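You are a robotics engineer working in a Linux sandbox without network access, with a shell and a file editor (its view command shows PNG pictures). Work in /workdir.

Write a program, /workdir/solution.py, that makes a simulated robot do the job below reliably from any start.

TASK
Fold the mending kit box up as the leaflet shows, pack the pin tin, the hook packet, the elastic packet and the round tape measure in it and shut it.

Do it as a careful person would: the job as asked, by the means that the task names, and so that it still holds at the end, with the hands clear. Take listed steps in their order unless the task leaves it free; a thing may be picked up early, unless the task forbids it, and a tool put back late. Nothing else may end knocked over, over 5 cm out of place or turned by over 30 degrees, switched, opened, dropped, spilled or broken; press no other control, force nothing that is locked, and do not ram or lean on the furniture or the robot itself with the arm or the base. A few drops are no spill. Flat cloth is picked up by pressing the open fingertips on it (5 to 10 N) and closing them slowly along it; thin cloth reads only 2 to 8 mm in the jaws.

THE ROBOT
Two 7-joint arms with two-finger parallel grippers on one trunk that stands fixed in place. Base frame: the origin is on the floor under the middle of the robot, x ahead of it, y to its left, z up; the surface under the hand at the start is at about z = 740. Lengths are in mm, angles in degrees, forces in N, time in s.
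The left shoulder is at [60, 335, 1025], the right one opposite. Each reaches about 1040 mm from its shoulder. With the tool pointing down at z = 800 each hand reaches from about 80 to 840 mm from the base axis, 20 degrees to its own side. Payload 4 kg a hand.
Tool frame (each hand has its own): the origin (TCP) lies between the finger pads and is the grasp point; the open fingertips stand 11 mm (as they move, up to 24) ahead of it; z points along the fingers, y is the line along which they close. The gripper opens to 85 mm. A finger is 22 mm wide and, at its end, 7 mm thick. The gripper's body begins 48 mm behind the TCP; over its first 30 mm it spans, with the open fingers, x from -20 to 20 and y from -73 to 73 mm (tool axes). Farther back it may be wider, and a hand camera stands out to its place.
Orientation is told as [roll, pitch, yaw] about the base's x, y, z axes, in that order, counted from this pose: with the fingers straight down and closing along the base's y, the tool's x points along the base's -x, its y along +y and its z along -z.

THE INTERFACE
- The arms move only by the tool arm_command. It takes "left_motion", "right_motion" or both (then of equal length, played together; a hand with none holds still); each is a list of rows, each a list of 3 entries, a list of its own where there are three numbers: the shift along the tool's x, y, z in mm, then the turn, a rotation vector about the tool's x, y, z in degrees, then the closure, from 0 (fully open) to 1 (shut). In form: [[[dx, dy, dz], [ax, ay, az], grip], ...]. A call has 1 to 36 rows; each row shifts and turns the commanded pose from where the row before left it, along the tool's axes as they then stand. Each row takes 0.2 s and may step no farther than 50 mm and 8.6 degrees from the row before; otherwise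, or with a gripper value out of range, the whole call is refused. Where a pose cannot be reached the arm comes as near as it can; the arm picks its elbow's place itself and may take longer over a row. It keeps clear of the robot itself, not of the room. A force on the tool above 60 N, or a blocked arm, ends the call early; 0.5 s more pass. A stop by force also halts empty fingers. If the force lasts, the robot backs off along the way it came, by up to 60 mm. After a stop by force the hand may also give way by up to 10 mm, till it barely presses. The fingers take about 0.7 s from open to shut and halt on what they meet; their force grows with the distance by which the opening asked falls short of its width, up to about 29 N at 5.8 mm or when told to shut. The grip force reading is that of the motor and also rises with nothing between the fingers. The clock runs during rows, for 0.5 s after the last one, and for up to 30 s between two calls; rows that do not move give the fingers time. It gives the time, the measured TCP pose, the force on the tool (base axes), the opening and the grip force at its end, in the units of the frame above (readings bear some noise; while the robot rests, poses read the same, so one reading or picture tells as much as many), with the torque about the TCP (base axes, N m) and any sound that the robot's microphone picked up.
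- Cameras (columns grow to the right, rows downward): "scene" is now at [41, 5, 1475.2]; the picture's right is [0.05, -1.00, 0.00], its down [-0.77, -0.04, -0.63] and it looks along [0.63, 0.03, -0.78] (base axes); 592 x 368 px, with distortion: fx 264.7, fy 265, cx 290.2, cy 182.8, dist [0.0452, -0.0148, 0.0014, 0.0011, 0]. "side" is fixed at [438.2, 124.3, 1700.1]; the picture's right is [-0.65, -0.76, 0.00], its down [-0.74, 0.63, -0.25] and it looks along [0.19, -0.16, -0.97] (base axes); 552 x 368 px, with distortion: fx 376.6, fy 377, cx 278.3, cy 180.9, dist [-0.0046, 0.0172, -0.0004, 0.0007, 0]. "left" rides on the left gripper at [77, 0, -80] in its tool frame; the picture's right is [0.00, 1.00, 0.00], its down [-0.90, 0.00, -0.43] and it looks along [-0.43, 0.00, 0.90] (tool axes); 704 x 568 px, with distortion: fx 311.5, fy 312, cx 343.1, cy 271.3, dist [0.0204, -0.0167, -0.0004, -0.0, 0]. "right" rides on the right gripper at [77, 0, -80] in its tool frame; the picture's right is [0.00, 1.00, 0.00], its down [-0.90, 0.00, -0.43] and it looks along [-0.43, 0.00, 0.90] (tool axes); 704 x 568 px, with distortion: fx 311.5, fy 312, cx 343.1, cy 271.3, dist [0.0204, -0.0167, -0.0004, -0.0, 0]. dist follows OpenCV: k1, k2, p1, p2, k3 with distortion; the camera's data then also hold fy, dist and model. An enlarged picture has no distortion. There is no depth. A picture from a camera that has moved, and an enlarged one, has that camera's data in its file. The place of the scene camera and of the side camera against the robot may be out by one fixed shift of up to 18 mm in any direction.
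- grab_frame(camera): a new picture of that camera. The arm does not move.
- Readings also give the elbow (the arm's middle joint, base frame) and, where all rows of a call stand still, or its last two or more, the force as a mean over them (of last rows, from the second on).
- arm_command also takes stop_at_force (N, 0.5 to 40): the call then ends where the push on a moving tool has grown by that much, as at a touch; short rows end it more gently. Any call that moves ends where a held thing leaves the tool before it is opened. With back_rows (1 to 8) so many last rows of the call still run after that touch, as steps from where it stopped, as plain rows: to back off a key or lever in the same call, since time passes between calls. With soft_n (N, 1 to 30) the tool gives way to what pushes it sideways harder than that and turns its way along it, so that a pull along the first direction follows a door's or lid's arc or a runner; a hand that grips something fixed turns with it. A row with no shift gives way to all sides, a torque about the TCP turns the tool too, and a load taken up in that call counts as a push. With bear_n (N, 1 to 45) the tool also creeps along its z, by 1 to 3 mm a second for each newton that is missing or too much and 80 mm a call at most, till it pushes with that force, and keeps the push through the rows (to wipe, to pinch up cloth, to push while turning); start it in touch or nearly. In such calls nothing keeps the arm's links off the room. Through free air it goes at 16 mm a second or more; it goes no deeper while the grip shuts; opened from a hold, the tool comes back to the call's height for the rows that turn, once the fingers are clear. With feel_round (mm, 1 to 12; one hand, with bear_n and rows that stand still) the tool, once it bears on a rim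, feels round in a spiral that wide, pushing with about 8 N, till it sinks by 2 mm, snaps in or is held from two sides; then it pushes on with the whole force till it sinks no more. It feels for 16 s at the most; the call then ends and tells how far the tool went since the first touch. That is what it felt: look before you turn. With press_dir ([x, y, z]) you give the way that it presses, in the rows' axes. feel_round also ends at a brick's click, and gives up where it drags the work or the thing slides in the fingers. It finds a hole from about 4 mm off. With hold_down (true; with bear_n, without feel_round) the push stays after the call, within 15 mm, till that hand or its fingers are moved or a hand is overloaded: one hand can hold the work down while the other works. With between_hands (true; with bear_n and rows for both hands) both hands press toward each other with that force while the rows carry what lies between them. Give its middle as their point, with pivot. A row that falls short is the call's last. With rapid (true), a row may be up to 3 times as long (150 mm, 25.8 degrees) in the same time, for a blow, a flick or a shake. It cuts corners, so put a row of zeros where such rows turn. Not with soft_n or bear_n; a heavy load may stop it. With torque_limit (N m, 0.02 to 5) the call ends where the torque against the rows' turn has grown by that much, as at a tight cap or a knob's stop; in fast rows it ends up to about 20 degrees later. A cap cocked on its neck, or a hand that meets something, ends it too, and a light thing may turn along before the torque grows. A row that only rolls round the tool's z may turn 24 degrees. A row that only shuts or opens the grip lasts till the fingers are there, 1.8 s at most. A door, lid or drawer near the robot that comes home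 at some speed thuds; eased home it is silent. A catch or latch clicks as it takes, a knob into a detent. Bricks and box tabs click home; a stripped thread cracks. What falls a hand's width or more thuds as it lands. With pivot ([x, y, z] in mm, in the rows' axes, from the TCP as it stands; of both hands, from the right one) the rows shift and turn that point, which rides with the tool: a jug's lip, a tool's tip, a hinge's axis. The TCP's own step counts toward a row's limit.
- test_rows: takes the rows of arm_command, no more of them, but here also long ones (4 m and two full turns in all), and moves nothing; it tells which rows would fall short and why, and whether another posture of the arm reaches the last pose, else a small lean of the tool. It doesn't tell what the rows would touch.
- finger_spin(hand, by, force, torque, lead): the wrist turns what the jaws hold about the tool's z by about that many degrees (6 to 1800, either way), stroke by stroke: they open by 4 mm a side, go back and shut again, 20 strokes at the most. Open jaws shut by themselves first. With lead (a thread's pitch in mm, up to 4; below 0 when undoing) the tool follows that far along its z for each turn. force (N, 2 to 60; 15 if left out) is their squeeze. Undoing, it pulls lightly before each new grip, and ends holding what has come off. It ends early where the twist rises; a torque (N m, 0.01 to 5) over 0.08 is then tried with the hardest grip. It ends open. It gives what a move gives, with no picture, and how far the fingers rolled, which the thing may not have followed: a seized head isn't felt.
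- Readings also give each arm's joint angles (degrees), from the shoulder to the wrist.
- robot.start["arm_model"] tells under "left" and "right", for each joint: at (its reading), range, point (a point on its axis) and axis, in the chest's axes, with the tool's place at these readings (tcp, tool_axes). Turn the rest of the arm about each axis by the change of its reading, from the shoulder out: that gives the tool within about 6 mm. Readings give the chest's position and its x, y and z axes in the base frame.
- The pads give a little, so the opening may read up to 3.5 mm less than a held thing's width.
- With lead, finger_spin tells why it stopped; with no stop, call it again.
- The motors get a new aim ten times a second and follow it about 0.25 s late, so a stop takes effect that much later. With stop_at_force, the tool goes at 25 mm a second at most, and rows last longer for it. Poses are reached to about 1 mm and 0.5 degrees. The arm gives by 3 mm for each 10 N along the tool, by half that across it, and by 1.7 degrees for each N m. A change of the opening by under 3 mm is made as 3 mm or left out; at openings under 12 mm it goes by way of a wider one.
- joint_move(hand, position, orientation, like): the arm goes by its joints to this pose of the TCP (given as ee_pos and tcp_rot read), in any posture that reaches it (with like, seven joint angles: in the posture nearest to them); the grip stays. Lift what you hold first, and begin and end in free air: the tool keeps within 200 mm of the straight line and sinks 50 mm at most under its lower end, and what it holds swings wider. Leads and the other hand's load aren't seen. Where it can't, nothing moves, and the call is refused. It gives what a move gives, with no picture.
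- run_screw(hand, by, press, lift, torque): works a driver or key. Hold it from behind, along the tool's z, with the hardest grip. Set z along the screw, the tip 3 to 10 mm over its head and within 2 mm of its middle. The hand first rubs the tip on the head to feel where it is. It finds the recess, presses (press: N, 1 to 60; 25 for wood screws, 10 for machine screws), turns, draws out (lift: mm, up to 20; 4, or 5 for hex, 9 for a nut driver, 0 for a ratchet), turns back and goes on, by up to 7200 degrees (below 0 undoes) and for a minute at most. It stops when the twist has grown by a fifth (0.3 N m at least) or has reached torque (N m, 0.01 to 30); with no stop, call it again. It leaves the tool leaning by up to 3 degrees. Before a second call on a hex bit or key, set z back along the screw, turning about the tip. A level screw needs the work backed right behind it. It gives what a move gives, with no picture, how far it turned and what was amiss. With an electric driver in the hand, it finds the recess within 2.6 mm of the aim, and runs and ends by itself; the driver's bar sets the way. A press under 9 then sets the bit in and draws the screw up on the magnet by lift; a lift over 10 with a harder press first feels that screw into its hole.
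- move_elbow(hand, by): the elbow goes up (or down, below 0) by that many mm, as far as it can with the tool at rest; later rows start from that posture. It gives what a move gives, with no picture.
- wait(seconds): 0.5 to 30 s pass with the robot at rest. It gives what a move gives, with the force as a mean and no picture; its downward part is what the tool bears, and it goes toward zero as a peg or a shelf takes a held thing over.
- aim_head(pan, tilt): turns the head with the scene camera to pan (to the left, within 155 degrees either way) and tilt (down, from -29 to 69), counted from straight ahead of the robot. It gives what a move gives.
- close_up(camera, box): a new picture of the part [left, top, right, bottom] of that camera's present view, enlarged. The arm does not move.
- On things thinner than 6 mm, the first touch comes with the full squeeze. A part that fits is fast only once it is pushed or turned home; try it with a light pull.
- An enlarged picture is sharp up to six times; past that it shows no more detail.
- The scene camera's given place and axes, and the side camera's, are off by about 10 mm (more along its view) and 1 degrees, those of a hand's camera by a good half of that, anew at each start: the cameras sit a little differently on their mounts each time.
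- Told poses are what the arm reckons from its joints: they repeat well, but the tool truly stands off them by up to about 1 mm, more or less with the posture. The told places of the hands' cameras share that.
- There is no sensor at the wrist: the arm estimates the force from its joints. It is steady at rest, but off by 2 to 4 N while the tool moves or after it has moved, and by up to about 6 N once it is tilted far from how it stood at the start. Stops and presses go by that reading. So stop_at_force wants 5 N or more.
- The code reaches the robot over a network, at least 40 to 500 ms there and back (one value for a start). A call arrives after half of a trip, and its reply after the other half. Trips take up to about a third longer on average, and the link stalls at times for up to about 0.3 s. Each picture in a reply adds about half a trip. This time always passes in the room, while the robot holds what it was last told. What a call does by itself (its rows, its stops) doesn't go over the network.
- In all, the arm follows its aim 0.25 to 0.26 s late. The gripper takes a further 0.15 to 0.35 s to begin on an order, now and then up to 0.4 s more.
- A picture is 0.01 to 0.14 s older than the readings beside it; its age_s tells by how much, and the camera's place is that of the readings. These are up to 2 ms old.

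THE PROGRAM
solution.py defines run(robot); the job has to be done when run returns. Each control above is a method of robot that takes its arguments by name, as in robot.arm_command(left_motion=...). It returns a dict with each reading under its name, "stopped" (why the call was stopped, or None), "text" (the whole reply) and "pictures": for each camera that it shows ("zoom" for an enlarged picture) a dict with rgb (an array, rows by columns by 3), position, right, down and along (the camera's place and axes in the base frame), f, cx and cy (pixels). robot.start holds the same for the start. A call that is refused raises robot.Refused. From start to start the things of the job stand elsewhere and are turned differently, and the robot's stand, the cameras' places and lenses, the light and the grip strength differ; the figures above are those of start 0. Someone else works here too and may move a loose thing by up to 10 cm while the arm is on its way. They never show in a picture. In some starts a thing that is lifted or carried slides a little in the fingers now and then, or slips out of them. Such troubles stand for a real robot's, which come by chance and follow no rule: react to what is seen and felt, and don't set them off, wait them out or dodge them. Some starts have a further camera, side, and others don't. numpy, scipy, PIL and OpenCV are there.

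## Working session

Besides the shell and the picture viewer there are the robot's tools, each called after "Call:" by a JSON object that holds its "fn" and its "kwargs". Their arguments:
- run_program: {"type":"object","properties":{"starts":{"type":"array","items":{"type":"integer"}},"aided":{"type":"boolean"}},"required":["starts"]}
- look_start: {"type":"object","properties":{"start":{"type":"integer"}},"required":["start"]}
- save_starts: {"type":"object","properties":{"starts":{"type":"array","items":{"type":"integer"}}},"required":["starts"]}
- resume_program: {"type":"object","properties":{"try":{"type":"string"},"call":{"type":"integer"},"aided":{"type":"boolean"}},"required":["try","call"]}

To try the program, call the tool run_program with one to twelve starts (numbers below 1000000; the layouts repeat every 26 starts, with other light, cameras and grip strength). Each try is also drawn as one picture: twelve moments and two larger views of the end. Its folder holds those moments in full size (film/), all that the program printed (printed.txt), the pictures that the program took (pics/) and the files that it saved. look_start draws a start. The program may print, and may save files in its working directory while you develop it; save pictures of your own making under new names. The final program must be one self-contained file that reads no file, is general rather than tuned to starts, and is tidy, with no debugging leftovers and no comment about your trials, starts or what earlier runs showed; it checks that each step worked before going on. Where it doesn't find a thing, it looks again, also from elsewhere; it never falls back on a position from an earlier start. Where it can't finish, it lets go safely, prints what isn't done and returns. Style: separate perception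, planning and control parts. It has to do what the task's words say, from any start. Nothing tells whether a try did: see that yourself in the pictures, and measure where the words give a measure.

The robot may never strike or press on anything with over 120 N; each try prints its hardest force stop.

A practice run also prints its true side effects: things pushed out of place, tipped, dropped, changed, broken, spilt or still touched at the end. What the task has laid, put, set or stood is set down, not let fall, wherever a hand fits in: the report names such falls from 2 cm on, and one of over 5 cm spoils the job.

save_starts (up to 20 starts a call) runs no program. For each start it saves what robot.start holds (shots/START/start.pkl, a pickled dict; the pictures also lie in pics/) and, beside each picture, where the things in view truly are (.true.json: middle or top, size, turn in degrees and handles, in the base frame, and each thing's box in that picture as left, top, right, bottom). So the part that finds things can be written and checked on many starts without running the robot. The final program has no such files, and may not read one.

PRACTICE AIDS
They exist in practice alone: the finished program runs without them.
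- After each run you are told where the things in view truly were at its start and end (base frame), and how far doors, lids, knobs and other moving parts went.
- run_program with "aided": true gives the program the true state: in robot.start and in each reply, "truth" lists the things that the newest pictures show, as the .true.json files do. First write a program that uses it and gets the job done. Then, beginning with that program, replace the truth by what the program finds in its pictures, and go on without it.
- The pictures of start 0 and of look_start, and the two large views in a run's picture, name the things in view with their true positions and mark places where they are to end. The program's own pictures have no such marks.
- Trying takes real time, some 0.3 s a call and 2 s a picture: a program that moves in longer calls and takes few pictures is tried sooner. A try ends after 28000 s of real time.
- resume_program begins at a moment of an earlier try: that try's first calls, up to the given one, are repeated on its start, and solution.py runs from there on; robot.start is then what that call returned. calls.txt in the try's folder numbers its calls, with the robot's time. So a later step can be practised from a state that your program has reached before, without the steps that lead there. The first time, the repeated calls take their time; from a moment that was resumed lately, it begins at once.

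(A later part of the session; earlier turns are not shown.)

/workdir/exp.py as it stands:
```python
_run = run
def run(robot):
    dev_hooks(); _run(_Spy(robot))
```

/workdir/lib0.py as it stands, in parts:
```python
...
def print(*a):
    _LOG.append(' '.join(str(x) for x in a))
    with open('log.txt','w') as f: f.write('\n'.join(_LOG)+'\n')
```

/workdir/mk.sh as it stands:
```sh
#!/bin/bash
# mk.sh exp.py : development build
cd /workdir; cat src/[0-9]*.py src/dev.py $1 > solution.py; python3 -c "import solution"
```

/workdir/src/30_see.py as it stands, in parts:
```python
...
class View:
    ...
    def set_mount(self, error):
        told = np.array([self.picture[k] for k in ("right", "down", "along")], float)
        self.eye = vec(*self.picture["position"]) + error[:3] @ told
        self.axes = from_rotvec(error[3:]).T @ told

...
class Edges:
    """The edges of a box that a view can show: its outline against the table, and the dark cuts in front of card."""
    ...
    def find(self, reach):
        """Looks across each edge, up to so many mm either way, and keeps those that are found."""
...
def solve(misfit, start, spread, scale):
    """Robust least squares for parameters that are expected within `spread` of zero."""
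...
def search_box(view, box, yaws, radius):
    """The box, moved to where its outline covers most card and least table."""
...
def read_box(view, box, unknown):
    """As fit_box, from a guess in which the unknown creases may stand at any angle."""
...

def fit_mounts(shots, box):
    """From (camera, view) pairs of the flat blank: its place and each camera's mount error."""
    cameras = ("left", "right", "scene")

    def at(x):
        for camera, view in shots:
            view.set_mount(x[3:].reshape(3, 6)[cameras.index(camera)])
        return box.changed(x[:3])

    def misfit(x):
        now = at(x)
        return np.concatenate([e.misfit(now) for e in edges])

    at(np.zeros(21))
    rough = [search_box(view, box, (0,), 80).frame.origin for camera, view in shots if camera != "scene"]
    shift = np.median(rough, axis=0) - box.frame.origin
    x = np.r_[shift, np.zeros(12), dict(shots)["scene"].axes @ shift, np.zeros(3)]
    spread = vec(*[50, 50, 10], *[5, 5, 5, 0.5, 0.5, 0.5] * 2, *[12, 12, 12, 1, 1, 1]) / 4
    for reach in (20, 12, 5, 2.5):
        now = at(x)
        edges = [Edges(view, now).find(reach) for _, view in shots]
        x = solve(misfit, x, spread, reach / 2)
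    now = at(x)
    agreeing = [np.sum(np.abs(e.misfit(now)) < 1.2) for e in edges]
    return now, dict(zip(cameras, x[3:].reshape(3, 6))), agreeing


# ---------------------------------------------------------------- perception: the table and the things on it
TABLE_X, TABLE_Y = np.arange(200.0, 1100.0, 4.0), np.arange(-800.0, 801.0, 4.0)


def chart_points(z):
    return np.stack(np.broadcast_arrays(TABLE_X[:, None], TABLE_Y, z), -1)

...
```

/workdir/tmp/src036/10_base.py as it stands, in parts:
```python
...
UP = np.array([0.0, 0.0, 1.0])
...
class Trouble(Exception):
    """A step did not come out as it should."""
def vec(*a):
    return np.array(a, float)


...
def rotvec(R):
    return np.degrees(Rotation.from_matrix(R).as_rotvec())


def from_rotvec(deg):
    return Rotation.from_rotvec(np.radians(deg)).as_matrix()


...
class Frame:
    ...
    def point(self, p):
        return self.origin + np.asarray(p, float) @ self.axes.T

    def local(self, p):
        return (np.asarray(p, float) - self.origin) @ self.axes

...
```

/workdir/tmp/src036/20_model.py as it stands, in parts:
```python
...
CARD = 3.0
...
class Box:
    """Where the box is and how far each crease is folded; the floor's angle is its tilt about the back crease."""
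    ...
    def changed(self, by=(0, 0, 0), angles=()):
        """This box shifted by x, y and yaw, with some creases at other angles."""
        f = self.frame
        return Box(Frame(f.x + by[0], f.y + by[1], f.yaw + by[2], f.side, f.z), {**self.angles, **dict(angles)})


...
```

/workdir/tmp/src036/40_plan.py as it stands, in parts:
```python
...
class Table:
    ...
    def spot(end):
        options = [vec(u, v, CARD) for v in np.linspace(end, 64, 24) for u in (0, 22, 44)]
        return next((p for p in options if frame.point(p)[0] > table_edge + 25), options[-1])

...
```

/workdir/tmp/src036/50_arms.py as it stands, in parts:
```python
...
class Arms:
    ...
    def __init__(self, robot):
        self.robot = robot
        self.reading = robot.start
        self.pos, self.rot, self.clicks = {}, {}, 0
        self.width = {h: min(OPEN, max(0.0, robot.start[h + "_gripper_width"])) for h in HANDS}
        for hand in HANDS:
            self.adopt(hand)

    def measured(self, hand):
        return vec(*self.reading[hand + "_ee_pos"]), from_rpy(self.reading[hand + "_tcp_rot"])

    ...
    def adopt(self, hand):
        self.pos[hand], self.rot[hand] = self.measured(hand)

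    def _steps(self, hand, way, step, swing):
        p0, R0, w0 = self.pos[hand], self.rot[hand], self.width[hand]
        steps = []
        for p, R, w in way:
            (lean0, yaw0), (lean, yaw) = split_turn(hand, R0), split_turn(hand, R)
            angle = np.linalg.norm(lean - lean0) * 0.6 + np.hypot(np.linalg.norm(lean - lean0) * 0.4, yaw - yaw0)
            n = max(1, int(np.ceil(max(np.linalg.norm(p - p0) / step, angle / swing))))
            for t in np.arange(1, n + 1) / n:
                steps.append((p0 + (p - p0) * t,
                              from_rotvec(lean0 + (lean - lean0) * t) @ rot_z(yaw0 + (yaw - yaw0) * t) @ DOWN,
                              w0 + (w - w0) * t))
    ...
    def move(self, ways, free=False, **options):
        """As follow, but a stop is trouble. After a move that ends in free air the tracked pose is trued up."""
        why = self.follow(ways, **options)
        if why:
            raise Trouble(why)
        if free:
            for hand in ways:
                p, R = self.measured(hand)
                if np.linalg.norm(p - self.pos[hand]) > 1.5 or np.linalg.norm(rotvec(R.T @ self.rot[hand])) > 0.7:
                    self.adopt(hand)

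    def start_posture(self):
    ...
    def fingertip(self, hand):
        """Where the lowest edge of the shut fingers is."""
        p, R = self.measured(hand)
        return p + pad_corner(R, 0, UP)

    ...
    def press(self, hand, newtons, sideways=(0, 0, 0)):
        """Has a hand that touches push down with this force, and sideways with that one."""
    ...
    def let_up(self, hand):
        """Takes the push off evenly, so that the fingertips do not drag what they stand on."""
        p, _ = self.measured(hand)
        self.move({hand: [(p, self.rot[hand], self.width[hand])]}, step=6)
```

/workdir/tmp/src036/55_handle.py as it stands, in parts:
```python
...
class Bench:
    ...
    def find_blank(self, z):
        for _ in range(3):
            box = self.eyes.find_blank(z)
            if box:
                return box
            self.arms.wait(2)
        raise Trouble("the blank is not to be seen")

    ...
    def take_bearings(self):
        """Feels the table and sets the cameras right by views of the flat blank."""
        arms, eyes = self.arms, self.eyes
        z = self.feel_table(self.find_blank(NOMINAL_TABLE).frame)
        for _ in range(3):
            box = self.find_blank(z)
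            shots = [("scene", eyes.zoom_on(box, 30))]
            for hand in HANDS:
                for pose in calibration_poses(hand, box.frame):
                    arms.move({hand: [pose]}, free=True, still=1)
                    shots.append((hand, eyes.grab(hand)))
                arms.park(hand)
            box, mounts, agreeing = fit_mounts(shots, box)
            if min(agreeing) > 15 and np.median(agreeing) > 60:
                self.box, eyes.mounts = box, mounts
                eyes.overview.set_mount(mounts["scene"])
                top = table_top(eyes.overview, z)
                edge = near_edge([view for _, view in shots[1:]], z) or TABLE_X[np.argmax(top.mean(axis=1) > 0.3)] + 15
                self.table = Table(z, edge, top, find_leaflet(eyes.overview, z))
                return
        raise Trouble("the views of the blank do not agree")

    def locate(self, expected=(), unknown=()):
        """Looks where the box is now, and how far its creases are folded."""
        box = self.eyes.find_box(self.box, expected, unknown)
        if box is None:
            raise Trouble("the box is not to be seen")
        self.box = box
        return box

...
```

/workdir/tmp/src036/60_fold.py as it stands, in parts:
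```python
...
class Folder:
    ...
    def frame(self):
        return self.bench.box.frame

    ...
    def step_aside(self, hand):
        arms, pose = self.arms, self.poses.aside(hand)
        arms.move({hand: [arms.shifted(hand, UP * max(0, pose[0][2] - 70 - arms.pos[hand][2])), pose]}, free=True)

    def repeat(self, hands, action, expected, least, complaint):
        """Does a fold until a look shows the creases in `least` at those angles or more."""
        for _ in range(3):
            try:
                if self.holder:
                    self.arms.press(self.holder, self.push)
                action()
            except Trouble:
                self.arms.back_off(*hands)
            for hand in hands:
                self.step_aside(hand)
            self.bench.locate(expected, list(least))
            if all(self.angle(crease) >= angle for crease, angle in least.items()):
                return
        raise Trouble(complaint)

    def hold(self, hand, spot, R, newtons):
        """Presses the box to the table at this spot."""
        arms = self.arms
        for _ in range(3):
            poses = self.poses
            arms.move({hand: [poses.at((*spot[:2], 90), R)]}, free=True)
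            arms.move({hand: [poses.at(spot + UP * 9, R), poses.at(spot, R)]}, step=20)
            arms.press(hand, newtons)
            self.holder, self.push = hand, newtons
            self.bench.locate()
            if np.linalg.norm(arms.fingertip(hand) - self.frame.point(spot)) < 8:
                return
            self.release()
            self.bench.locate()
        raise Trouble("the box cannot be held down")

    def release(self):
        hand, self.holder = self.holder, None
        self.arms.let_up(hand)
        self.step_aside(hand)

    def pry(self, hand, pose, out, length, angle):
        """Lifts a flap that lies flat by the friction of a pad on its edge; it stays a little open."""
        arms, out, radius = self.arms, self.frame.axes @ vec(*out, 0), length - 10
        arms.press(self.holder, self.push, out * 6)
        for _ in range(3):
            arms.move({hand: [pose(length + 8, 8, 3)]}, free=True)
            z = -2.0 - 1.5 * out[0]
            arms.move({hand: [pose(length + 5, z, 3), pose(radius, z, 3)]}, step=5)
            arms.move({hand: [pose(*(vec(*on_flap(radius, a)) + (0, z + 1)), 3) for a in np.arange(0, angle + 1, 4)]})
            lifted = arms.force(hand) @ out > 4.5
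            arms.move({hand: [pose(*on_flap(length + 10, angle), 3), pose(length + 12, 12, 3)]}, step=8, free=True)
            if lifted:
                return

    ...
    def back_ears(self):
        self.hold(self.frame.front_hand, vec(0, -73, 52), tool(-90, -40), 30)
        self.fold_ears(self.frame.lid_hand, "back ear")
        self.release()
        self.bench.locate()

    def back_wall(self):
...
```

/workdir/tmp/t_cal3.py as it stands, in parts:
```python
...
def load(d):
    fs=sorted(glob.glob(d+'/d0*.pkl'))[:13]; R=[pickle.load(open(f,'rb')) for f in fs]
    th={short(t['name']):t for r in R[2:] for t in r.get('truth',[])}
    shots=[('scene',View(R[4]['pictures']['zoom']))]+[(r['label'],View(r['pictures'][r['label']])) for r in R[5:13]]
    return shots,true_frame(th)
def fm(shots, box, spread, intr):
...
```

```bash
cd /workdir && python3 - <<'EOF'
import re
def sub(f,a,b):
    s=open(f).read(); assert s.count(a)==1,(f,a,s.count(a)); open(f,'w').write(s.replace(a,b))
s=open('src/30_see.py').read()
i=s.index('def fit_mounts'); j=s.index('# ---------------------------------------------------------------- perception: the table')
s=s[:i]+'''def fit_mounts(shots, box):
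    """From (camera, view) pairs of the flat blank: its place, each camera's mount error, and the edges that agree.

    Each view by a hand's camera also has a small error of its own, since the arm is not quite where it reckons.
    """
    cameras = ("left", "right", "scene")

    def at(x):
        errors = x[3:].reshape(-1, 6)
        for (camera, view), own in zip(shots, errors[3:]):
            view.set_mount(errors[cameras.index(camera)] + own * (camera != "scene"))
        return box.changed(x[:3])

    def misfit(x):
        now = at(x)
        return np.concatenate([e.misfit(now) for e in edges])

    spread = np.r_[(50, 50, 10), np.repeat([5, 0.5] * 2 + [12, 1] + [0.7, 0.15] * len(shots), 3)]
    x = np.zeros(len(spread))
    at(x)
    rough = [search_box(view, box, (0,), 80).frame.origin for camera, view in shots if camera != "scene"]
    x[:3] = np.median(rough, axis=0) - box.frame.origin
    x[15:18] = dict(shots)["scene"].axes @ x[:3]
    for reach, trust in ((20, 4), (12, 4), (5, 1), (2.5, 1)):
        now = at(x)
        edges = [Edges(view, now).find(reach) for _, view in shots]
        x = solve(misfit, x, spread / trust, reach / 2)
    now = at(x)
    agreeing = [np.sum(np.abs(e.misfit(now)) < 1.2) for e in edges]
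    return now, dict(zip(cameras, x[3:].reshape(-1, 6))), agreeing


'''+s[j:]
open('src/30_see.py','w').write(s)

sub('src/50_arms.py','self.pos, self.rot, self.clicks = {}, {}, 0','self.pos, self.rot, self.checks, self.clicks = {}, {}, {}, 0')
sub('src/50_arms.py','''        self.pos[hand], self.rot[hand] = self.measured(hand)

''','''        self.pos[hand], self.rot[hand] = self.measured(hand)
        self.checks[hand] = 0

    def true_up(self, hand):
        """In free air, draws the tracked pose towards the measured one, as a running mean that evens out the noise."""
        p, R = self.measured(hand)
        self.checks[hand] = 1 if np.linalg.norm(p - self.pos[hand]) > 4 else min(self.checks[hand] + 1, 6)
        part = 1 / self.checks[hand]
        self.pos[hand] = self.pos[hand] + (p - self.pos[hand]) * part
        self.rot[hand] = from_rotvec(rotvec(R @ self.rot[hand].T) * part) @ self.rot[hand]

''')
sub('src/50_arms.py','''        if free:
            for hand in ways:
                p, R = self.measured(hand)
                if np.linalg.norm(p - self.pos[hand]) > 1.5 or np.linalg.norm(rotvec(R.T @ self.rot[hand])) > 0.7:
                    self.adopt(hand)
''','''        for hand in ways if free else ():
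            self.true_up(hand)
''')
sub('src/55_handle.py','''            box, mounts, agreeing = fit_mounts(shots, box)
''','''            if np.linalg.norm(self.find_blank(z).frame.origin - box.frame.origin) > 3:
                continue
            box, mounts, agreeing = fit_mounts(shots, box)
''')
s=open('src/60_fold.py').read()
i=s.index('    def hold(self'); j=s.index('    def release(self')
s=s[:i]+'''    def hold(self, hand, spot, R, newtons):
        """Presses the box to the table at this spot. A fingertip that slips off pushes the box aside, and so shows its error."""
        arms, aim = self.arms, spot
        for _ in range(4):
            poses = self.poses
            arms.move({hand: [poses.at((*aim[:2], 90), R)]}, free=True)
            arms.move({hand: [poses.at(aim + UP * 9, R)]}, step=20, free=True)
            arms.move({hand: [poses.at(aim - UP * 7, R)]}, step=8)
            if self.frame.local(arms.fingertip(hand))[2] > spot[2] - 3.5:
                arms.press(hand, newtons)
                self.bench.locate()
                if np.linalg.norm(arms.fingertip(hand) - self.frame.point(spot)) < 8:
                    self.holder, self.push = hand, newtons
                    return
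            self.release(hand)
            aim = aim + np.clip(poses.frame.local(self.frame.origin), -2, 2)
        raise Trouble("the box cannot be held down")

    def release(self, hand):
        self.holder = None
        self.arms.let_up(hand)
        self.step_aside(hand)
        self.bench.locate()

'''+s[s.index('    def pry(self'):]
open('src/60_fold.py','w').write(s)
sub('src/60_fold.py','''        self.release()
        self.hold(self.frame.lid_hand, vec(0, 30, CARD)''','''        self.release(self.holder)
        self.hold(self.frame.lid_hand, vec(0, 30, CARD)''')
sub('src/60_fold.py','''                self.step_aside(hand)
        self.release()
        self.bench.locate()
''','''                self.step_aside(hand)
        self.release(self.holder)
''')
sub('src/60_fold.py','''"back ear")
        self.release()
        self.bench.locate()
''','''"back ear")
        self.release(self.holder)
''')
sub('src/60_fold.py','vec(0, -73, 52)','vec(0, -73.5, 52)')
EOF
cat > tmp/t_cal6.py <<'EOF'
exec(open('/workdir/tmp/t_cal3.py').read().split("def fm(")[0])
for d in sorted(glob.glob('runs/036_start*')):
    shots,t=load(d); b0,_=read_box(shots[0][1],search_box(shots[0][1],Box(t),(0,),60),()); t0=time.time()
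    b,m,a=fit_mounts(shots,b0); print(d[-8:],np.round([b0.frame.x-t.x,b0.frame.y-t.y],1),np.round([b.frame.x-t.x,b.frame.y-t.y,b.frame.yaw-t.yaw],1),np.array(a),m['scene'].round(1),round(time.time()-t0,1))
EOF
python3 tmp/t_cal6.py; grep -n "free=True" src/5*.py src/6*.py | wc -l
```

```text
6_start0 [20.  -9.6] [-0.7  0.8  0.1] [265  82 105 114 132 106 107  78 121] [-8.8  8.9 -2.9 -0.4 -0.2  0.2] 7.1
_start12 [-48.9  -8.2] [0.8 1.5 0. ] [283 118 115 112 189 113 123 145 178] [-9.  -3.3 12.9  2.   0.4  1. ] 7.1
_start15 [ -1.  -23.7] [ 0.5  0.6 -0.1] [312 135 137 146 138 105 127 126 133] [-1.7 -1.5 -1.4 -0.  -1.3 -0.1] 7.3
_start16 [ 6.5 21.5] [-0.6 -0.5 -0.2] [314  96 142 140 140 120 120 127 118] [17.6  9.2  9.5  0.1  0.1 -0.1] 7.1
6_start2 [-7.7 -9.4] [0.4 0.3 0.1] [288  99 105 143 150 116 126 125 166] [-12.6  -2.8  -0.3   0.3   0.2  -0.2] 7.1
6_start9 [ 17.7 -13.7] [-0.6  0.4  0.1] [290 105 125 100 134 108  84  85 119] [-17.7  13.5  -1.   -0.1   0.4   0.1] 7.2
49
```

```bash
cd /workdir && ./mk.sh exp.py && cp -r src tmp/src038
```

```text
(no output)
```

Call:
{"fn": "run_program", "kwargs": {"starts": [1,3,4,6,8,10,11,13,14,18,31,33], "aided": true}}

```text
start 1: the program ran to its end; ended at 32 s after 19 calls; force stops 0; side effects: none; picture: runs/038_start1/film.png
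truly, at the start (base frame, mm): mending kit box middle [617.0, -52.0, 741.0], turned -21.0 degrees; pin tin middle [711.0, -424.0, 749.0], turned 163.0 degrees; mending kit box inside top [618.0, -51.0, 743.0], turned -21.0 degrees; hook packet middle [617.0, -340.0, 749.0], turned -67.0 degrees; elastic packet middle [664.0, 423.0, 749.0], turned 170.0 degrees; round tape measure middle [516.0, 314.0, 749.0], turned 159.0 degrees; mending kit box inner wall middle [561.0, -199.0, 741.0], turned to 0.0 degrees (shut 90.0, open 0.0); mending kit box wall top middle [571.0, -173.0, 741.0], turned to -0.0 degrees (shut 90.0, open 0.0); mending kit box front wall middle [581.0, -147.0, 741.0], turned to -0.0 degrees (shut 90.0, open 0.0); mending kit box left front ear middle [477.0, -108.0, 741.0], turned to -0.0 degrees (shut 90.0, open 0.0); mending kit box right front ear middle [684.0, -188.0, 741.0], turned to -0.0 degrees (shut 90.0, open 0.0); mending kit box left side middle [513.0, -13.0, 741.0], turned to 0.0 degrees (shut 90.0, open 0.0); mending kit box left lid wing middle [594.0, 171.0, 741.0], turned to 0.0 degrees (shut 90.0, open 0.0); mending kit box left back ear middle [549.0, 81.0, 741.0], turned to 0.0 degrees (shut 90.0, open 0.0); mending kit box right side middle [721.0, -92.0, 741.0], turned to 0.0 degrees (shut 90.0, open 0.0); mending kit box lid middle [687.0, 132.0, 741.0], turned to 0.0 degrees (shut 90.0, open 0.0)
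truly, at the end (base frame, mm): mending kit box middle [617.0, -52.0, 741.0], turned -21.0 degrees; pin tin middle [711.0, -424.0, 749.0], turned 163.0 degrees; mending kit box inside top [618.0, -51.0, 743.0], turned -21.0 degrees; hook packet middle [617.0, -340.0, 749.0], turned -67.0 degrees; elastic packet middle [664.0, 423.0, 749.0], turned 170.0 degrees; round tape measure middle [516.0, 314.0, 749.0], turned 159.0 degrees; mending kit box inner wall middle [561.0, -199.0, 741.0], turned to 0.0 degrees (shut 90.0, open 0.0); mending kit box wall top middle [571.0, -173.0, 741.0], turned to -0.0 degrees (shut 90.0, open 0.0); mending kit box left lid wing middle [594.0, 171.0, 741.0], turned to 0.0 degrees (shut 90.0, open 0.0)
truly, parts that move: mending kit box inner wall turns from 90 (shut) to 0 (open) degrees: 0 at the start, 0 to 0 on the way, 0 at the end; mending kit box wall top turns from 90 (shut) to 0 (open) degrees: -0 at the start, -0 to -0 on the way, -0 at the end; mending kit box front wall turns from 90 (shut) to 0 (open) degrees: -0 at the start, -0 to -0 on the way, -0 at the end; mending kit box left front ear turns from 90 (shut) to 0 (open) degrees: -0 at the start, -0 to -0 on the way, -0 at the end; mending kit box right front ear turns from 90 (shut) to 0 (open) degrees: -0 at the start, -0 to -0 on the way, -0 at the end; mending kit box left side turns from 90 (shut) to 0 (open) degrees: 0 at the start, 0 to 0 on the way, 0 at the end; mending kit box left lid wing turns from 90 (shut) to 0 (open) degrees: 0 at the start, 0 to 0 on the way, 0 at the end; mending kit box left back ear turns from 90 (shut) to 0 (open) degrees: 0 at the start, 0 to 0 on the way, 0 at the end
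Stopped: the blank is not to be seen. Not done: laying the blank ready; folding up the sides; folding in the front ears; raising the front wall; locking the inner wall; folding in the back ears; raising the back wall; folding the lid's wings and flap; packing the pin tin; packing the hook packet; packing the elastic packet; packing the tape measure; checking the contents; shutting the lid.

start 3: the program ran to its end; ended at 865 s after 424 calls; force stops 0; side effects: none; picture: runs/038_start3/film.png
truly, at the start (base frame, mm): mending kit box middle [538.0, -55.0, 741.0], turned -16.0 degrees; pin tin middle [467.0, -328.0, 749.0], turned -101.0 degrees; mending kit box inside top [539.0, -53.0, 743.0], turned -16.0 degrees; hook packet middle [446.0, -484.0, 749.0], turned -32.0 degrees; elastic packet middle [411.0, 231.0, 749.0], turned 18.0 degrees; round tape measure middle [447.0, 329.0, 749.0], turned 24.0 degrees; mending kit box inner wall middle [494.0, -205.0, 741.0], turned to 0.0 degrees (shut 90.0, open 0.0); mending kit box left back ear middle [460.0, 73.0, 741.0], turned to 0.0 degrees (shut 90.0, open 0.0); mending kit box left lid wing middle [498.0, 166.0, 741.0], turned to 0.0 degrees (shut 90.0, open 0.0); mending kit box wall top middle [502.0, -179.0, 741.0], turned to -0.0 degrees (shut 90.0, open 0.0); mending kit box right front ear middle [616.0, -184.0, 741.0], turned to -0.0 degrees (shut 90.0, open 0.0); mending kit box front wall middle [510.0, -152.0, 741.0], turned to -0.0 degrees (shut 90.0, open 0.0); mending kit box lid middle [593.0, 135.0, 741.0], turned to 0.0 degrees (shut 90.0, open 0.0); mending kit box back wall middle [567.0, 43.0, 741.0], turned to -0.0 degrees (shut 90.0, open 0.0); mending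 kit box left side middle [431.0, -23.0, 741.0], turned to 0.0 degrees (shut 90.0, open 0.0); mending kit box lid flap middle [619.0, 223.0, 741.0], turned to 0.0 degrees (shut 90.0, open 0.0)
truly, at the end (base frame, mm): mending kit box middle [536.0, -47.0, 741.0], turned 0.0 degrees; pin tin middle [502.0, -10.0, 752.0], turned -86.0 degrees; mending kit box inside top [536.0, -46.0, 743.0], turned 0.0 degrees; hook packet middle [498.0, -71.0, 752.0], turned 180.0 degrees; elastic packet middle [570.0, -73.0, 752.0], turned 180.0 degrees; round tape measure middle [568.0, -10.0, 752.0], turned 9.0 degrees; mending kit box left front ear middle [479.0, -121.0, 766.0], turned to 89.6 degrees (shut 90.0, open 0.0); mending kit box wall top middle [536.0, -121.0, 790.0], turned to 92.6 degrees (shut 90.0, open 0.0); mending kit box front wall middle [536.0, -124.0, 766.0], turned to 89.4 degrees (shut 90.0, open 0.0)
truly, parts that move: mending kit box inner wall turns from 90 (shut) to 0 (open) degrees: 0 at the start, 0 to 109.5 on the way, 86.6 at the end; mending kit box left back ear turns from 90 (shut) to 0 (open) degrees: 0 at the start, -77.1 to 151.1 on the way, 89.4 at the end; mending kit box left lid wing turns from 90 (shut) to 0 (open) degrees: 0 at the start, 0 to 158 on the way, 91.2 at the end; mending kit box wall top turns from 90 (shut) to 0 (open) degrees: -0 at the start, -0.8 to 98.3 on the way, 92.6 at the end; mending kit box right front ear turns from 90 (shut) to 0 (open) degrees: -0 at the start, -78 to 152.1 on the way, 89.6 at the end; mending kit box front wall turns from 90 (shut) to 0 (open) degrees: -0 at the start, -0.1 to 90.5 on the way, 89.4 at the end; mending kit box lid turns from 90 (shut) to 0 (open) degrees: 0 at the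 start, -0.5 to 95 on the way, 95 at the end; mending kit box back wall turns from 90 (shut) to 0 (open) degrees: -0 at the start, -0.6 to 90.5 on the way, 87.6 at the end
The box is folded, packed and shut.

start 4: the program ran to its end; ended at 30 s after 19 calls; force stops 0; side effects: none; picture: runs/038_start4/film.png
truly, at the start (base frame, mm): mending kit box middle [566.0, 155.0, 741.0], turned -180.0 degrees; pin tin middle [696.0, -175.0, 749.0], turned -166.0 degrees; mending kit box inside top [566.0, 153.0, 743.0], turned -180.0 degrees; hook packet middle [717.0, -265.0, 749.0], turned 105.0 degrees; elastic packet middle [620.0, 424.0, 749.0], turned 35.0 degrees; round tape measure middle [584.0, 538.0, 749.0], turned 101.0 degrees; mending kit box right front ear middle [455.0, 256.0, 741.0], turned to -0.0 degrees (shut 90.0, open 0.0); mending kit box right lid wing middle [467.0, -46.0, 741.0], turned to 0.0 degrees (shut 90.0, open 0.0); mending kit box right back ear middle [456.0, 53.0, 741.0], turned to 0.0 degrees (shut 90.0, open 0.0); mending kit box wall top middle [565.0, 284.0, 741.0], turned to -0.0 degrees (shut 90.0, open 0.0); mending kit box inner wall middle [565.0, 311.0, 741.0], turned to 0.0 degrees (shut 90.0, open 0.0); mending kit box front wall middle [566.0, 256.0, 741.0], turned to -0.0 degrees (shut 90.0, open 0.0); mending kit box right side middle [455.0, 154.0, 741.0], turned to -0.0 degrees (shut 90.0, open 0.0); mending kit box lid middle [568.0, -42.0, 741.0], turned to 0.0 degrees (shut 90.0, open 0.0); mending kit box lid flap middle [569.0, -134.0, 741.0], turned to 0.0 degrees (shut 90.0, open 0.0); mending kit box back wall middle [567.0, 54.0, 741.0], turned to -0.0 degrees (shut 90.0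, open 0.0)
truly, at the end (base frame, mm): mending kit box middle [566.0, 155.0, 741.0], turned -180.0 degrees; pin tin middle [696.0, -175.0, 749.0], turned -166.0 degrees; mending kit box inside top [566.0, 153.0, 743.0], turned -180.0 degrees; hook packet middle [717.0, -265.0, 749.0], turned 105.0 degrees; elastic packet middle [620.0, 424.0, 749.0], turned 35.0 degrees; round tape measure middle [584.0, 538.0, 749.0], turned 101.0 degrees; mending kit box right front ear middle [455.0, 256.0, 741.0], turned to -0.0 degrees (shut 90.0, open 0.0); mending kit box inner wall middle [565.0, 311.0, 741.0], turned to 0.0 degrees (shut 90.0, open 0.0); mending kit box wall top middle [565.0, 284.0, 741.0], turned to -0.0 degrees (shut 90.0, open 0.0); mending kit box front wall middle [566.0, 256.0, 741.0], turned to -0.0 degrees (shut 90.0, open 0.0); mending kit box right side middle [455.0, 154.0, 741.0], turned to -0.0 degrees (shut 90.0, open 0.0); mending kit box left front ear middle [677.0, 258.0, 741.0], turned to -0.0 degrees (shut 90.0, open 0.0)
truly, parts that move: mending kit box right front ear turns from 90 (shut) to 0 (open) degrees: -0 at the start, -0 to -0 on the way, -0 at the end; mending kit box right lid wing turns from 90 (shut) to 0 (open) degrees: 0 at the start, 0 to 0 on the way, 0 at the end; mending kit box right back ear turns from 90 (shut) to 0 (open) degrees: 0 at the start, 0 to 0 on the way, 0 at the end; mending kit box wall top turns from 90 (shut) to 0 (open) degrees: -0 at the start, -0 to -0 on the way, -0 at the end; mending kit box inner wall turns from 90 (shut) to 0 (open) degrees: 0 at the start, 0 to 0 on the way, 0 at the end; mending kit box front wall turns from 90 (shut) to 0 (open) degrees: -0 at the start, -0 to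 -0 on the way, -0 at the end; mending kit box right side turns from 90 (shut) to 0 (open) degrees: -0 at the start, -0 to -0 on the way, -0 at the end; mending kit box lid turns from 90 (shut) to 0 (open) degrees: 0 at the start, 0 to 0 on the way, 0 at the end
Stopped: the blank is not to be seen. Not done: laying the blank ready; folding up the sides; folding in the front ears; raising the front wall; locking the inner wall; folding in the back ears; raising the back wall; folding the lid's wings and flap; packing the pin tin; packing the hook packet; packing the elastic packet; packing the tape measure; checking the contents; shutting the lid.

start 6: the program ran to its end; ended at 184 s after 103 calls; force stops 0; side effects: none; picture: runs/038_start6/film.png
truly, at the start (base frame, mm): mending kit box middle [631.0, -171.0, 741.0], turned -4.0 degrees; pin tin middle [506.0, -395.0, 749.0], turned -82.0 degrees; mending kit box inside top [631.0, -169.0, 743.0], turned -4.0 degrees; hook packet middle [601.0, -462.0, 749.0], turned 117.0 degrees; elastic packet middle [451.0, 77.0, 749.0], turned 169.0 degrees; round tape measure middle [575.0, 248.0, 749.0], turned 78.0 degrees; mending kit box left front ear middle [513.0, -266.0, 741.0], turned to 0.0 degrees (shut 90.0, open 0.0); mending kit box inner wall middle [621.0, -327.0, 742.0], turned to -0.0 degrees (shut 90.0, open 0.0); mending kit box wall top middle [622.0, -300.0, 742.0], turned to -0.0 degrees (shut 90.0, open 0.0); mending kit box front wall middle [624.0, -272.0, 742.0], turned to 0.0 degrees (shut 90.0, open 0.0); mending kit box left side middle [520.0, -163.0, 741.0], turned to 0.0 degrees (shut 90.0, open 0.0); mending kit box left lid wing middle [544.0, 36.0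, 742.0], turned to 0.0 degrees (shut 90.0, open 0.0); mending kit box right front ear middle [735.0, -280.0, 741.0], turned to -0.0 degrees (shut 90.0, open 0.0); mending kit box lid middle [644.0, 26.0, 742.0], turned to 0.0 degrees (shut 90.0, open 0.0); mending kit box left back ear middle [527.0, -63.0, 741.0], turned to 0.0 degrees (shut 90.0, open 0.0); mending kit box lid flap middle [650.0, 117.0, 742.0], turned to -0.0 degrees (shut 90.0, open 0.0)
truly, at the end (base frame, mm): mending kit box middle [442.0, -45.0, 742.0], turned 1.0 degrees; pin tin middle [476.0, -440.0, 749.0], turned -82.0 degrees; mending kit box inside top [441.0, -43.0, 743.0], turned 1.0 degrees; hook packet middle [601.0, -462.0, 749.0], turned 117.0 degrees; elastic packet middle [519.0, 336.0, 749.0], turned 170.0 degrees; round tape measure middle [636.0, 309.0, 749.0], turned 78.0 degrees; mending kit box lid flap middle [434.0, 244.0, 741.0], turned to 0.0 degrees (shut 90.0, open 0.0); mending kit box inner wall middle [445.0, -201.0, 742.0], turned to 0.1 degrees (shut 90.0, open 0.0); mending kit box wall top middle [445.0, -174.0, 742.0], turned to -0.1 degrees (shut 90.0, open 0.0); mending kit box lid middle [437.0, 153.0, 741.0], turned to 0.0 degrees (shut 90.0, open 0.0); mending kit box left lid wing middle [336.0, 153.0, 742.0], turned to 0.0 degrees (shut 90.0, open 0.0); mending kit box left front ear middle [333.0, -150.0, 742.0], turned to 0.0 degrees (shut 90.0, open 0.0); mending kit box front wall middle [444.0, -146.0, 742.0], turned to 0.0 degrees (shut 90.0, open 0.0); mending kit box right lid wing middle [537.0, 158.0, 742.0], turned to 0.0 degrees (shut 90.0, open 0.0); mending kit box right front ear middle [555.0, -144.0, 742.0], turned to 0.0 degrees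 (shut 90.0, open 0.0)
truly, parts that move: mending kit box left front ear turns from 90 (shut) to 0 (open) degrees: 0 at the start, 0 to 0 on the way, 0 at the end; mending kit box inner wall turns from 90 (shut) to 0 (open) degrees: -0 at the start, -0 to 0.1 on the way, 0.1 at the end; mending kit box wall top turns from 90 (shut) to 0 (open) degrees: -0 at the start, -0.1 to -0 on the way, -0.1 at the end; mending kit box front wall turns from 90 (shut) to 0 (open) degrees: 0 at the start, 0 to 0 on the way, 0 at the end; mending kit box left side turns from 90 (shut) to 0 (open) degrees: 0 at the start, 0 to 0 on the way, 0 at the end; mending kit box left lid wing turns from 90 (shut) to 0 (open) degrees: 0 at the start, 0 to 0 on the way, 0 at the end; mending kit box right front ear turns from 90 (shut) to 0 (open) degrees: -0 at the start, -0 to -0 on the way, 0 at the end; mending kit box lid turns from 90 (shut) to 0 (open) degrees: 0 at the start, 0 to 0 on the way, 0 at the end
Stopped: the box is not to be seen. Not done: folding up the sides; folding in the front ears; raising the front wall; locking the inner wall; folding in the back ears; raising the back wall; folding the lid's wings and flap; packing the pin tin; packing the hook packet; packing the elastic packet; packing the tape measure; checking the contents; shutting the lid.

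start 8: the program ran to its end; ended at 870 s after 420 calls; force stops 0; side effects: none; picture: runs/038_start8/film.png
truly, at the start (base frame, mm): mending kit box middle [623.0, -4.0, 741.0], turned 154.0 degrees; pin tin middle [685.0, -283.0, 749.0], turned -125.0 degrees; mending kit box inside top [622.0, -5.0, 743.0], turned 154.0 degrees; hook packet middle [574.0, -396.0, 749.0], turned -52.0 degrees; elastic packet middle [690.0, 319.0, 749.0], turned 54.0 degrees; round tape measure middle [763.0, 433.0, 749.0], turned 93.0 degrees; mending kit box lid flap middle [497.0, -263.0, 741.0], turned to 0.0 degrees (shut 90.0, open 0.0); mending kit box lid middle [537.0, -181.0, 741.0], turned to 0.0 degrees (shut 90.0, open 0.0); mending kit box left lid wing middle [626.0, -228.0, 741.0], turned to 0.0 degrees (shut 90.0, open 0.0); mending kit box right lid wing middle [445.0, -140.0, 741.0], turned to 0.0 degrees (shut 90.0, open 0.0); mending kit box back wall middle [579.0, -95.0, 741.0], turned to -0.0 degrees (shut 90.0, open 0.0); mending kit box left back ear middle [679.0, -143.0, 741.0], turned to 0.0 degrees (shut 90.0, open 0.0); mending kit box right back ear middle [479.0, -46.0, 741.0], turned to 0.0 degrees (shut 90.0, open 0.0); mending kit box left side middle [723.0, -53.0, 741.0], turned to 0.0 degrees (shut 90.0, open 0.0); mending kit box right side middle [523.0, 45.0, 741.0], turned to 0.0 degrees (shut 90.0, open 0.0)
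truly, at the end (base frame, mm): mending kit box middle [549.0, 53.0, 741.0], turned -179.0 degrees; pin tin middle [515.0, 15.0, 752.0], turned -111.0 degrees; mending kit box inside top [549.0, 52.0, 743.0], turned -179.0 degrees; hook packet middle [510.0, 77.0, 752.0], turned -178.0 degrees; elastic packet middle [583.0, 79.0, 752.0], turned -179.0 degrees; round tape measure middle [581.0, 17.0, 752.0], turned 80.0 degrees; mending kit box right front ear middle [490.0, 125.0, 766.0], turned to 89.6 degrees (shut 90.0, open 0.0); mending kit box wall top middle [547.0, 127.0, 790.0], turned to 92.9 degrees (shut 90.0, open 0.0); mending kit box front wall middle [547.0, 130.0, 766.0], turned to 89.4 degrees (shut 90.0, open 0.0); mending kit box inner wall middle [547.0, 123.0, 766.0], turned to 86.3 degrees (shut 90.0, open 0.0)
truly, parts that move: mending kit box lid flap turns from 90 (shut) to 0 (open) degrees: 0 at the start, 0 to 103.8 on the way, 84.6 at the end; mending kit box lid turns from 90 (shut) to 0 (open) degrees: 0 at the start, -0.5 to 95 on the way, 95 at the end; mending kit box left lid wing turns from 90 (shut) to 0 (open) degrees: 0 at the start, 0 to 161.6 on the way, 92.3 at the end; mending kit box right lid wing turns from 90 (shut) to 0 (open) degrees: 0 at the start, 0 to 158.6 on the way, 91.8 at the end; mending kit box back wall turns from 90 (shut) to 0 (open) degrees: -0 at the start, -0.4 to 90.5 on the way, 87.6 at the end; mending kit box left back ear turns from 90 (shut) to 0 (open) degrees: 0 at the start, -78 to 149.9 on the way, 89.5 at the end; mending kit box right back ear turns from 90 (shut) to 0 (open) degrees: 0 at the start, -77.7 to 150.4 on the way, 89.4 at the end; mending kit box left side turns from 90 (shut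) to 0 (open) degrees: 0 at the start, 0 to 160.7 on the way, 90.2 at the end
The box is folded, packed and shut.

start 10: the program ran to its end; ended at 861 s after 417 calls; force stops 0; side effects: none; picture: runs/038_start10/film.png
truly, at the start (base frame, mm): mending kit box middle [544.0, -30.0, 741.0], turned 20.0 degrees; pin tin middle [542.0, -299.0, 749.0], turned -5.0 degrees; mending kit box inside top [543.0, -29.0, 743.0], turned 20.0 degrees; hook packet middle [445.0, -334.0, 749.0], turned 146.0 degrees; elastic packet middle [742.0, 497.0, 749.0], turned 140.0 degrees; round tape measure middle [629.0, 323.0, 749.0], turned -171.0 degrees; mending kit box lid flap middle [443.0, 240.0, 741.0], turned to 0.0 degrees (shut 90.0, open 0.0); mending kit box lid middle [475.0, 155.0, 741.0], turned to -0.0 degrees (shut 90.0, open 0.0); mending kit box right lid wing middle [568.0, 193.0, 741.0], turned to 0.0 degrees (shut 90.0, open 0.0); mending kit box left front ear middle [476.0, -165.0, 741.0], turned to -0.0 degrees (shut 90.0, open 0.0); mending kit box inner wall middle [599.0, -177.0, 741.0], turned to -0.0 degrees (shut 90.0, open 0.0); mending kit box wall top middle [589.0, -151.0, 741.0], turned to -0.0 degrees (shut 90.0, open 0.0); mending kit box left lid wing middle [380.0, 122.0, 741.0], turned to 0.0 degrees (shut 90.0, open 0.0); mending kit box front wall middle [579.0, -125.0, 741.0], turned to -0.0 degrees (shut 90.0, open 0.0); mending kit box back wall middle [509.0, 65.0, 741.0], turned to -0.0 degrees (shut 90.0, open 0.0); mending kit box right back ear middle [613.0, 103.0, 741.0], turned to 0.0 degrees (shut 90.0, open 0.0)
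truly, at the end (base frame, mm): mending kit box middle [501.0, -53.0, 741.0], turned 0.0 degrees; pin tin middle [466.0, -14.0, 752.0], turned 10.0 degrees; mending kit box inside top [501.0, -51.0, 743.0], turned 0.0 degrees; hook packet middle [462.0, -77.0, 752.0], turned 1.0 degrees; elastic packet middle [536.0, -77.0, 752.0], turned -179.0 degrees; round tape measure middle [531.0, -16.0, 752.0], turned 174.0 degrees; mending kit box wall top middle [501.0, -126.0, 790.0], turned to 92.7 degrees (shut 90.0, open 0.0); mending kit box left front ear middle [444.0, -126.0, 766.0], turned to 89.6 degrees (shut 90.0, open 0.0); mending kit box front wall middle [501.0, -129.0, 766.0], turned to 89.4 degrees (shut 90.0, open 0.0); mending kit box inner wall middle [501.0, -122.0, 766.0], turned to 86.5 degrees (shut 90.0, open 0.0); mending kit box lid flap middle [501.0, -118.0, 764.0], turned to 84.6 degrees (shut 90.0, open 0.0)
truly, parts that move: mending kit box lid flap turns from 90 (shut) to 0 (open) degrees: 0 at the start, 0 to 106.6 on the way, 84.6 at the end; mending kit box lid turns from 90 (shut) to 0 (open) degrees: -0 at the start, -0.5 to 95 on the way, 95 at the end; mending kit box right lid wing turns from 90 (shut) to 0 (open) degrees: 0 at the start, 0 to 159.2 on the way, 92 at the end; mending kit box left front ear turns from 90 (shut) to 0 (open) degrees: -0 at the start, -77.7 to 154.2 on the way, 89.6 at the end; mending kit box inner wall turns from 90 (shut) to 0 (open) degrees: -0 at the start, -0 to 109.2 on the way, 86.5 at the end; mending kit box wall top turns from 90 (shut) to 0 (open) degrees: -0 at the start, -0.7 to 98.4 on the way, 92.7 at the end; mending kit box left lid wing turns from 90 (shut) to 0 (open) degrees: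 0 at the start, 0 to 156.8 on the way, 90.8 at the end; mending kit box front wall turns from 90 (shut) to 0 (open) degrees: -0 at the start, -0 to 90.6 on the way, 89.4 at the end
The box is folded, packed and shut.

start 11: the program ran to its end; ended at 824 s after 380 calls; force stops 0; side effects: none; picture: runs/038_start11/film.png
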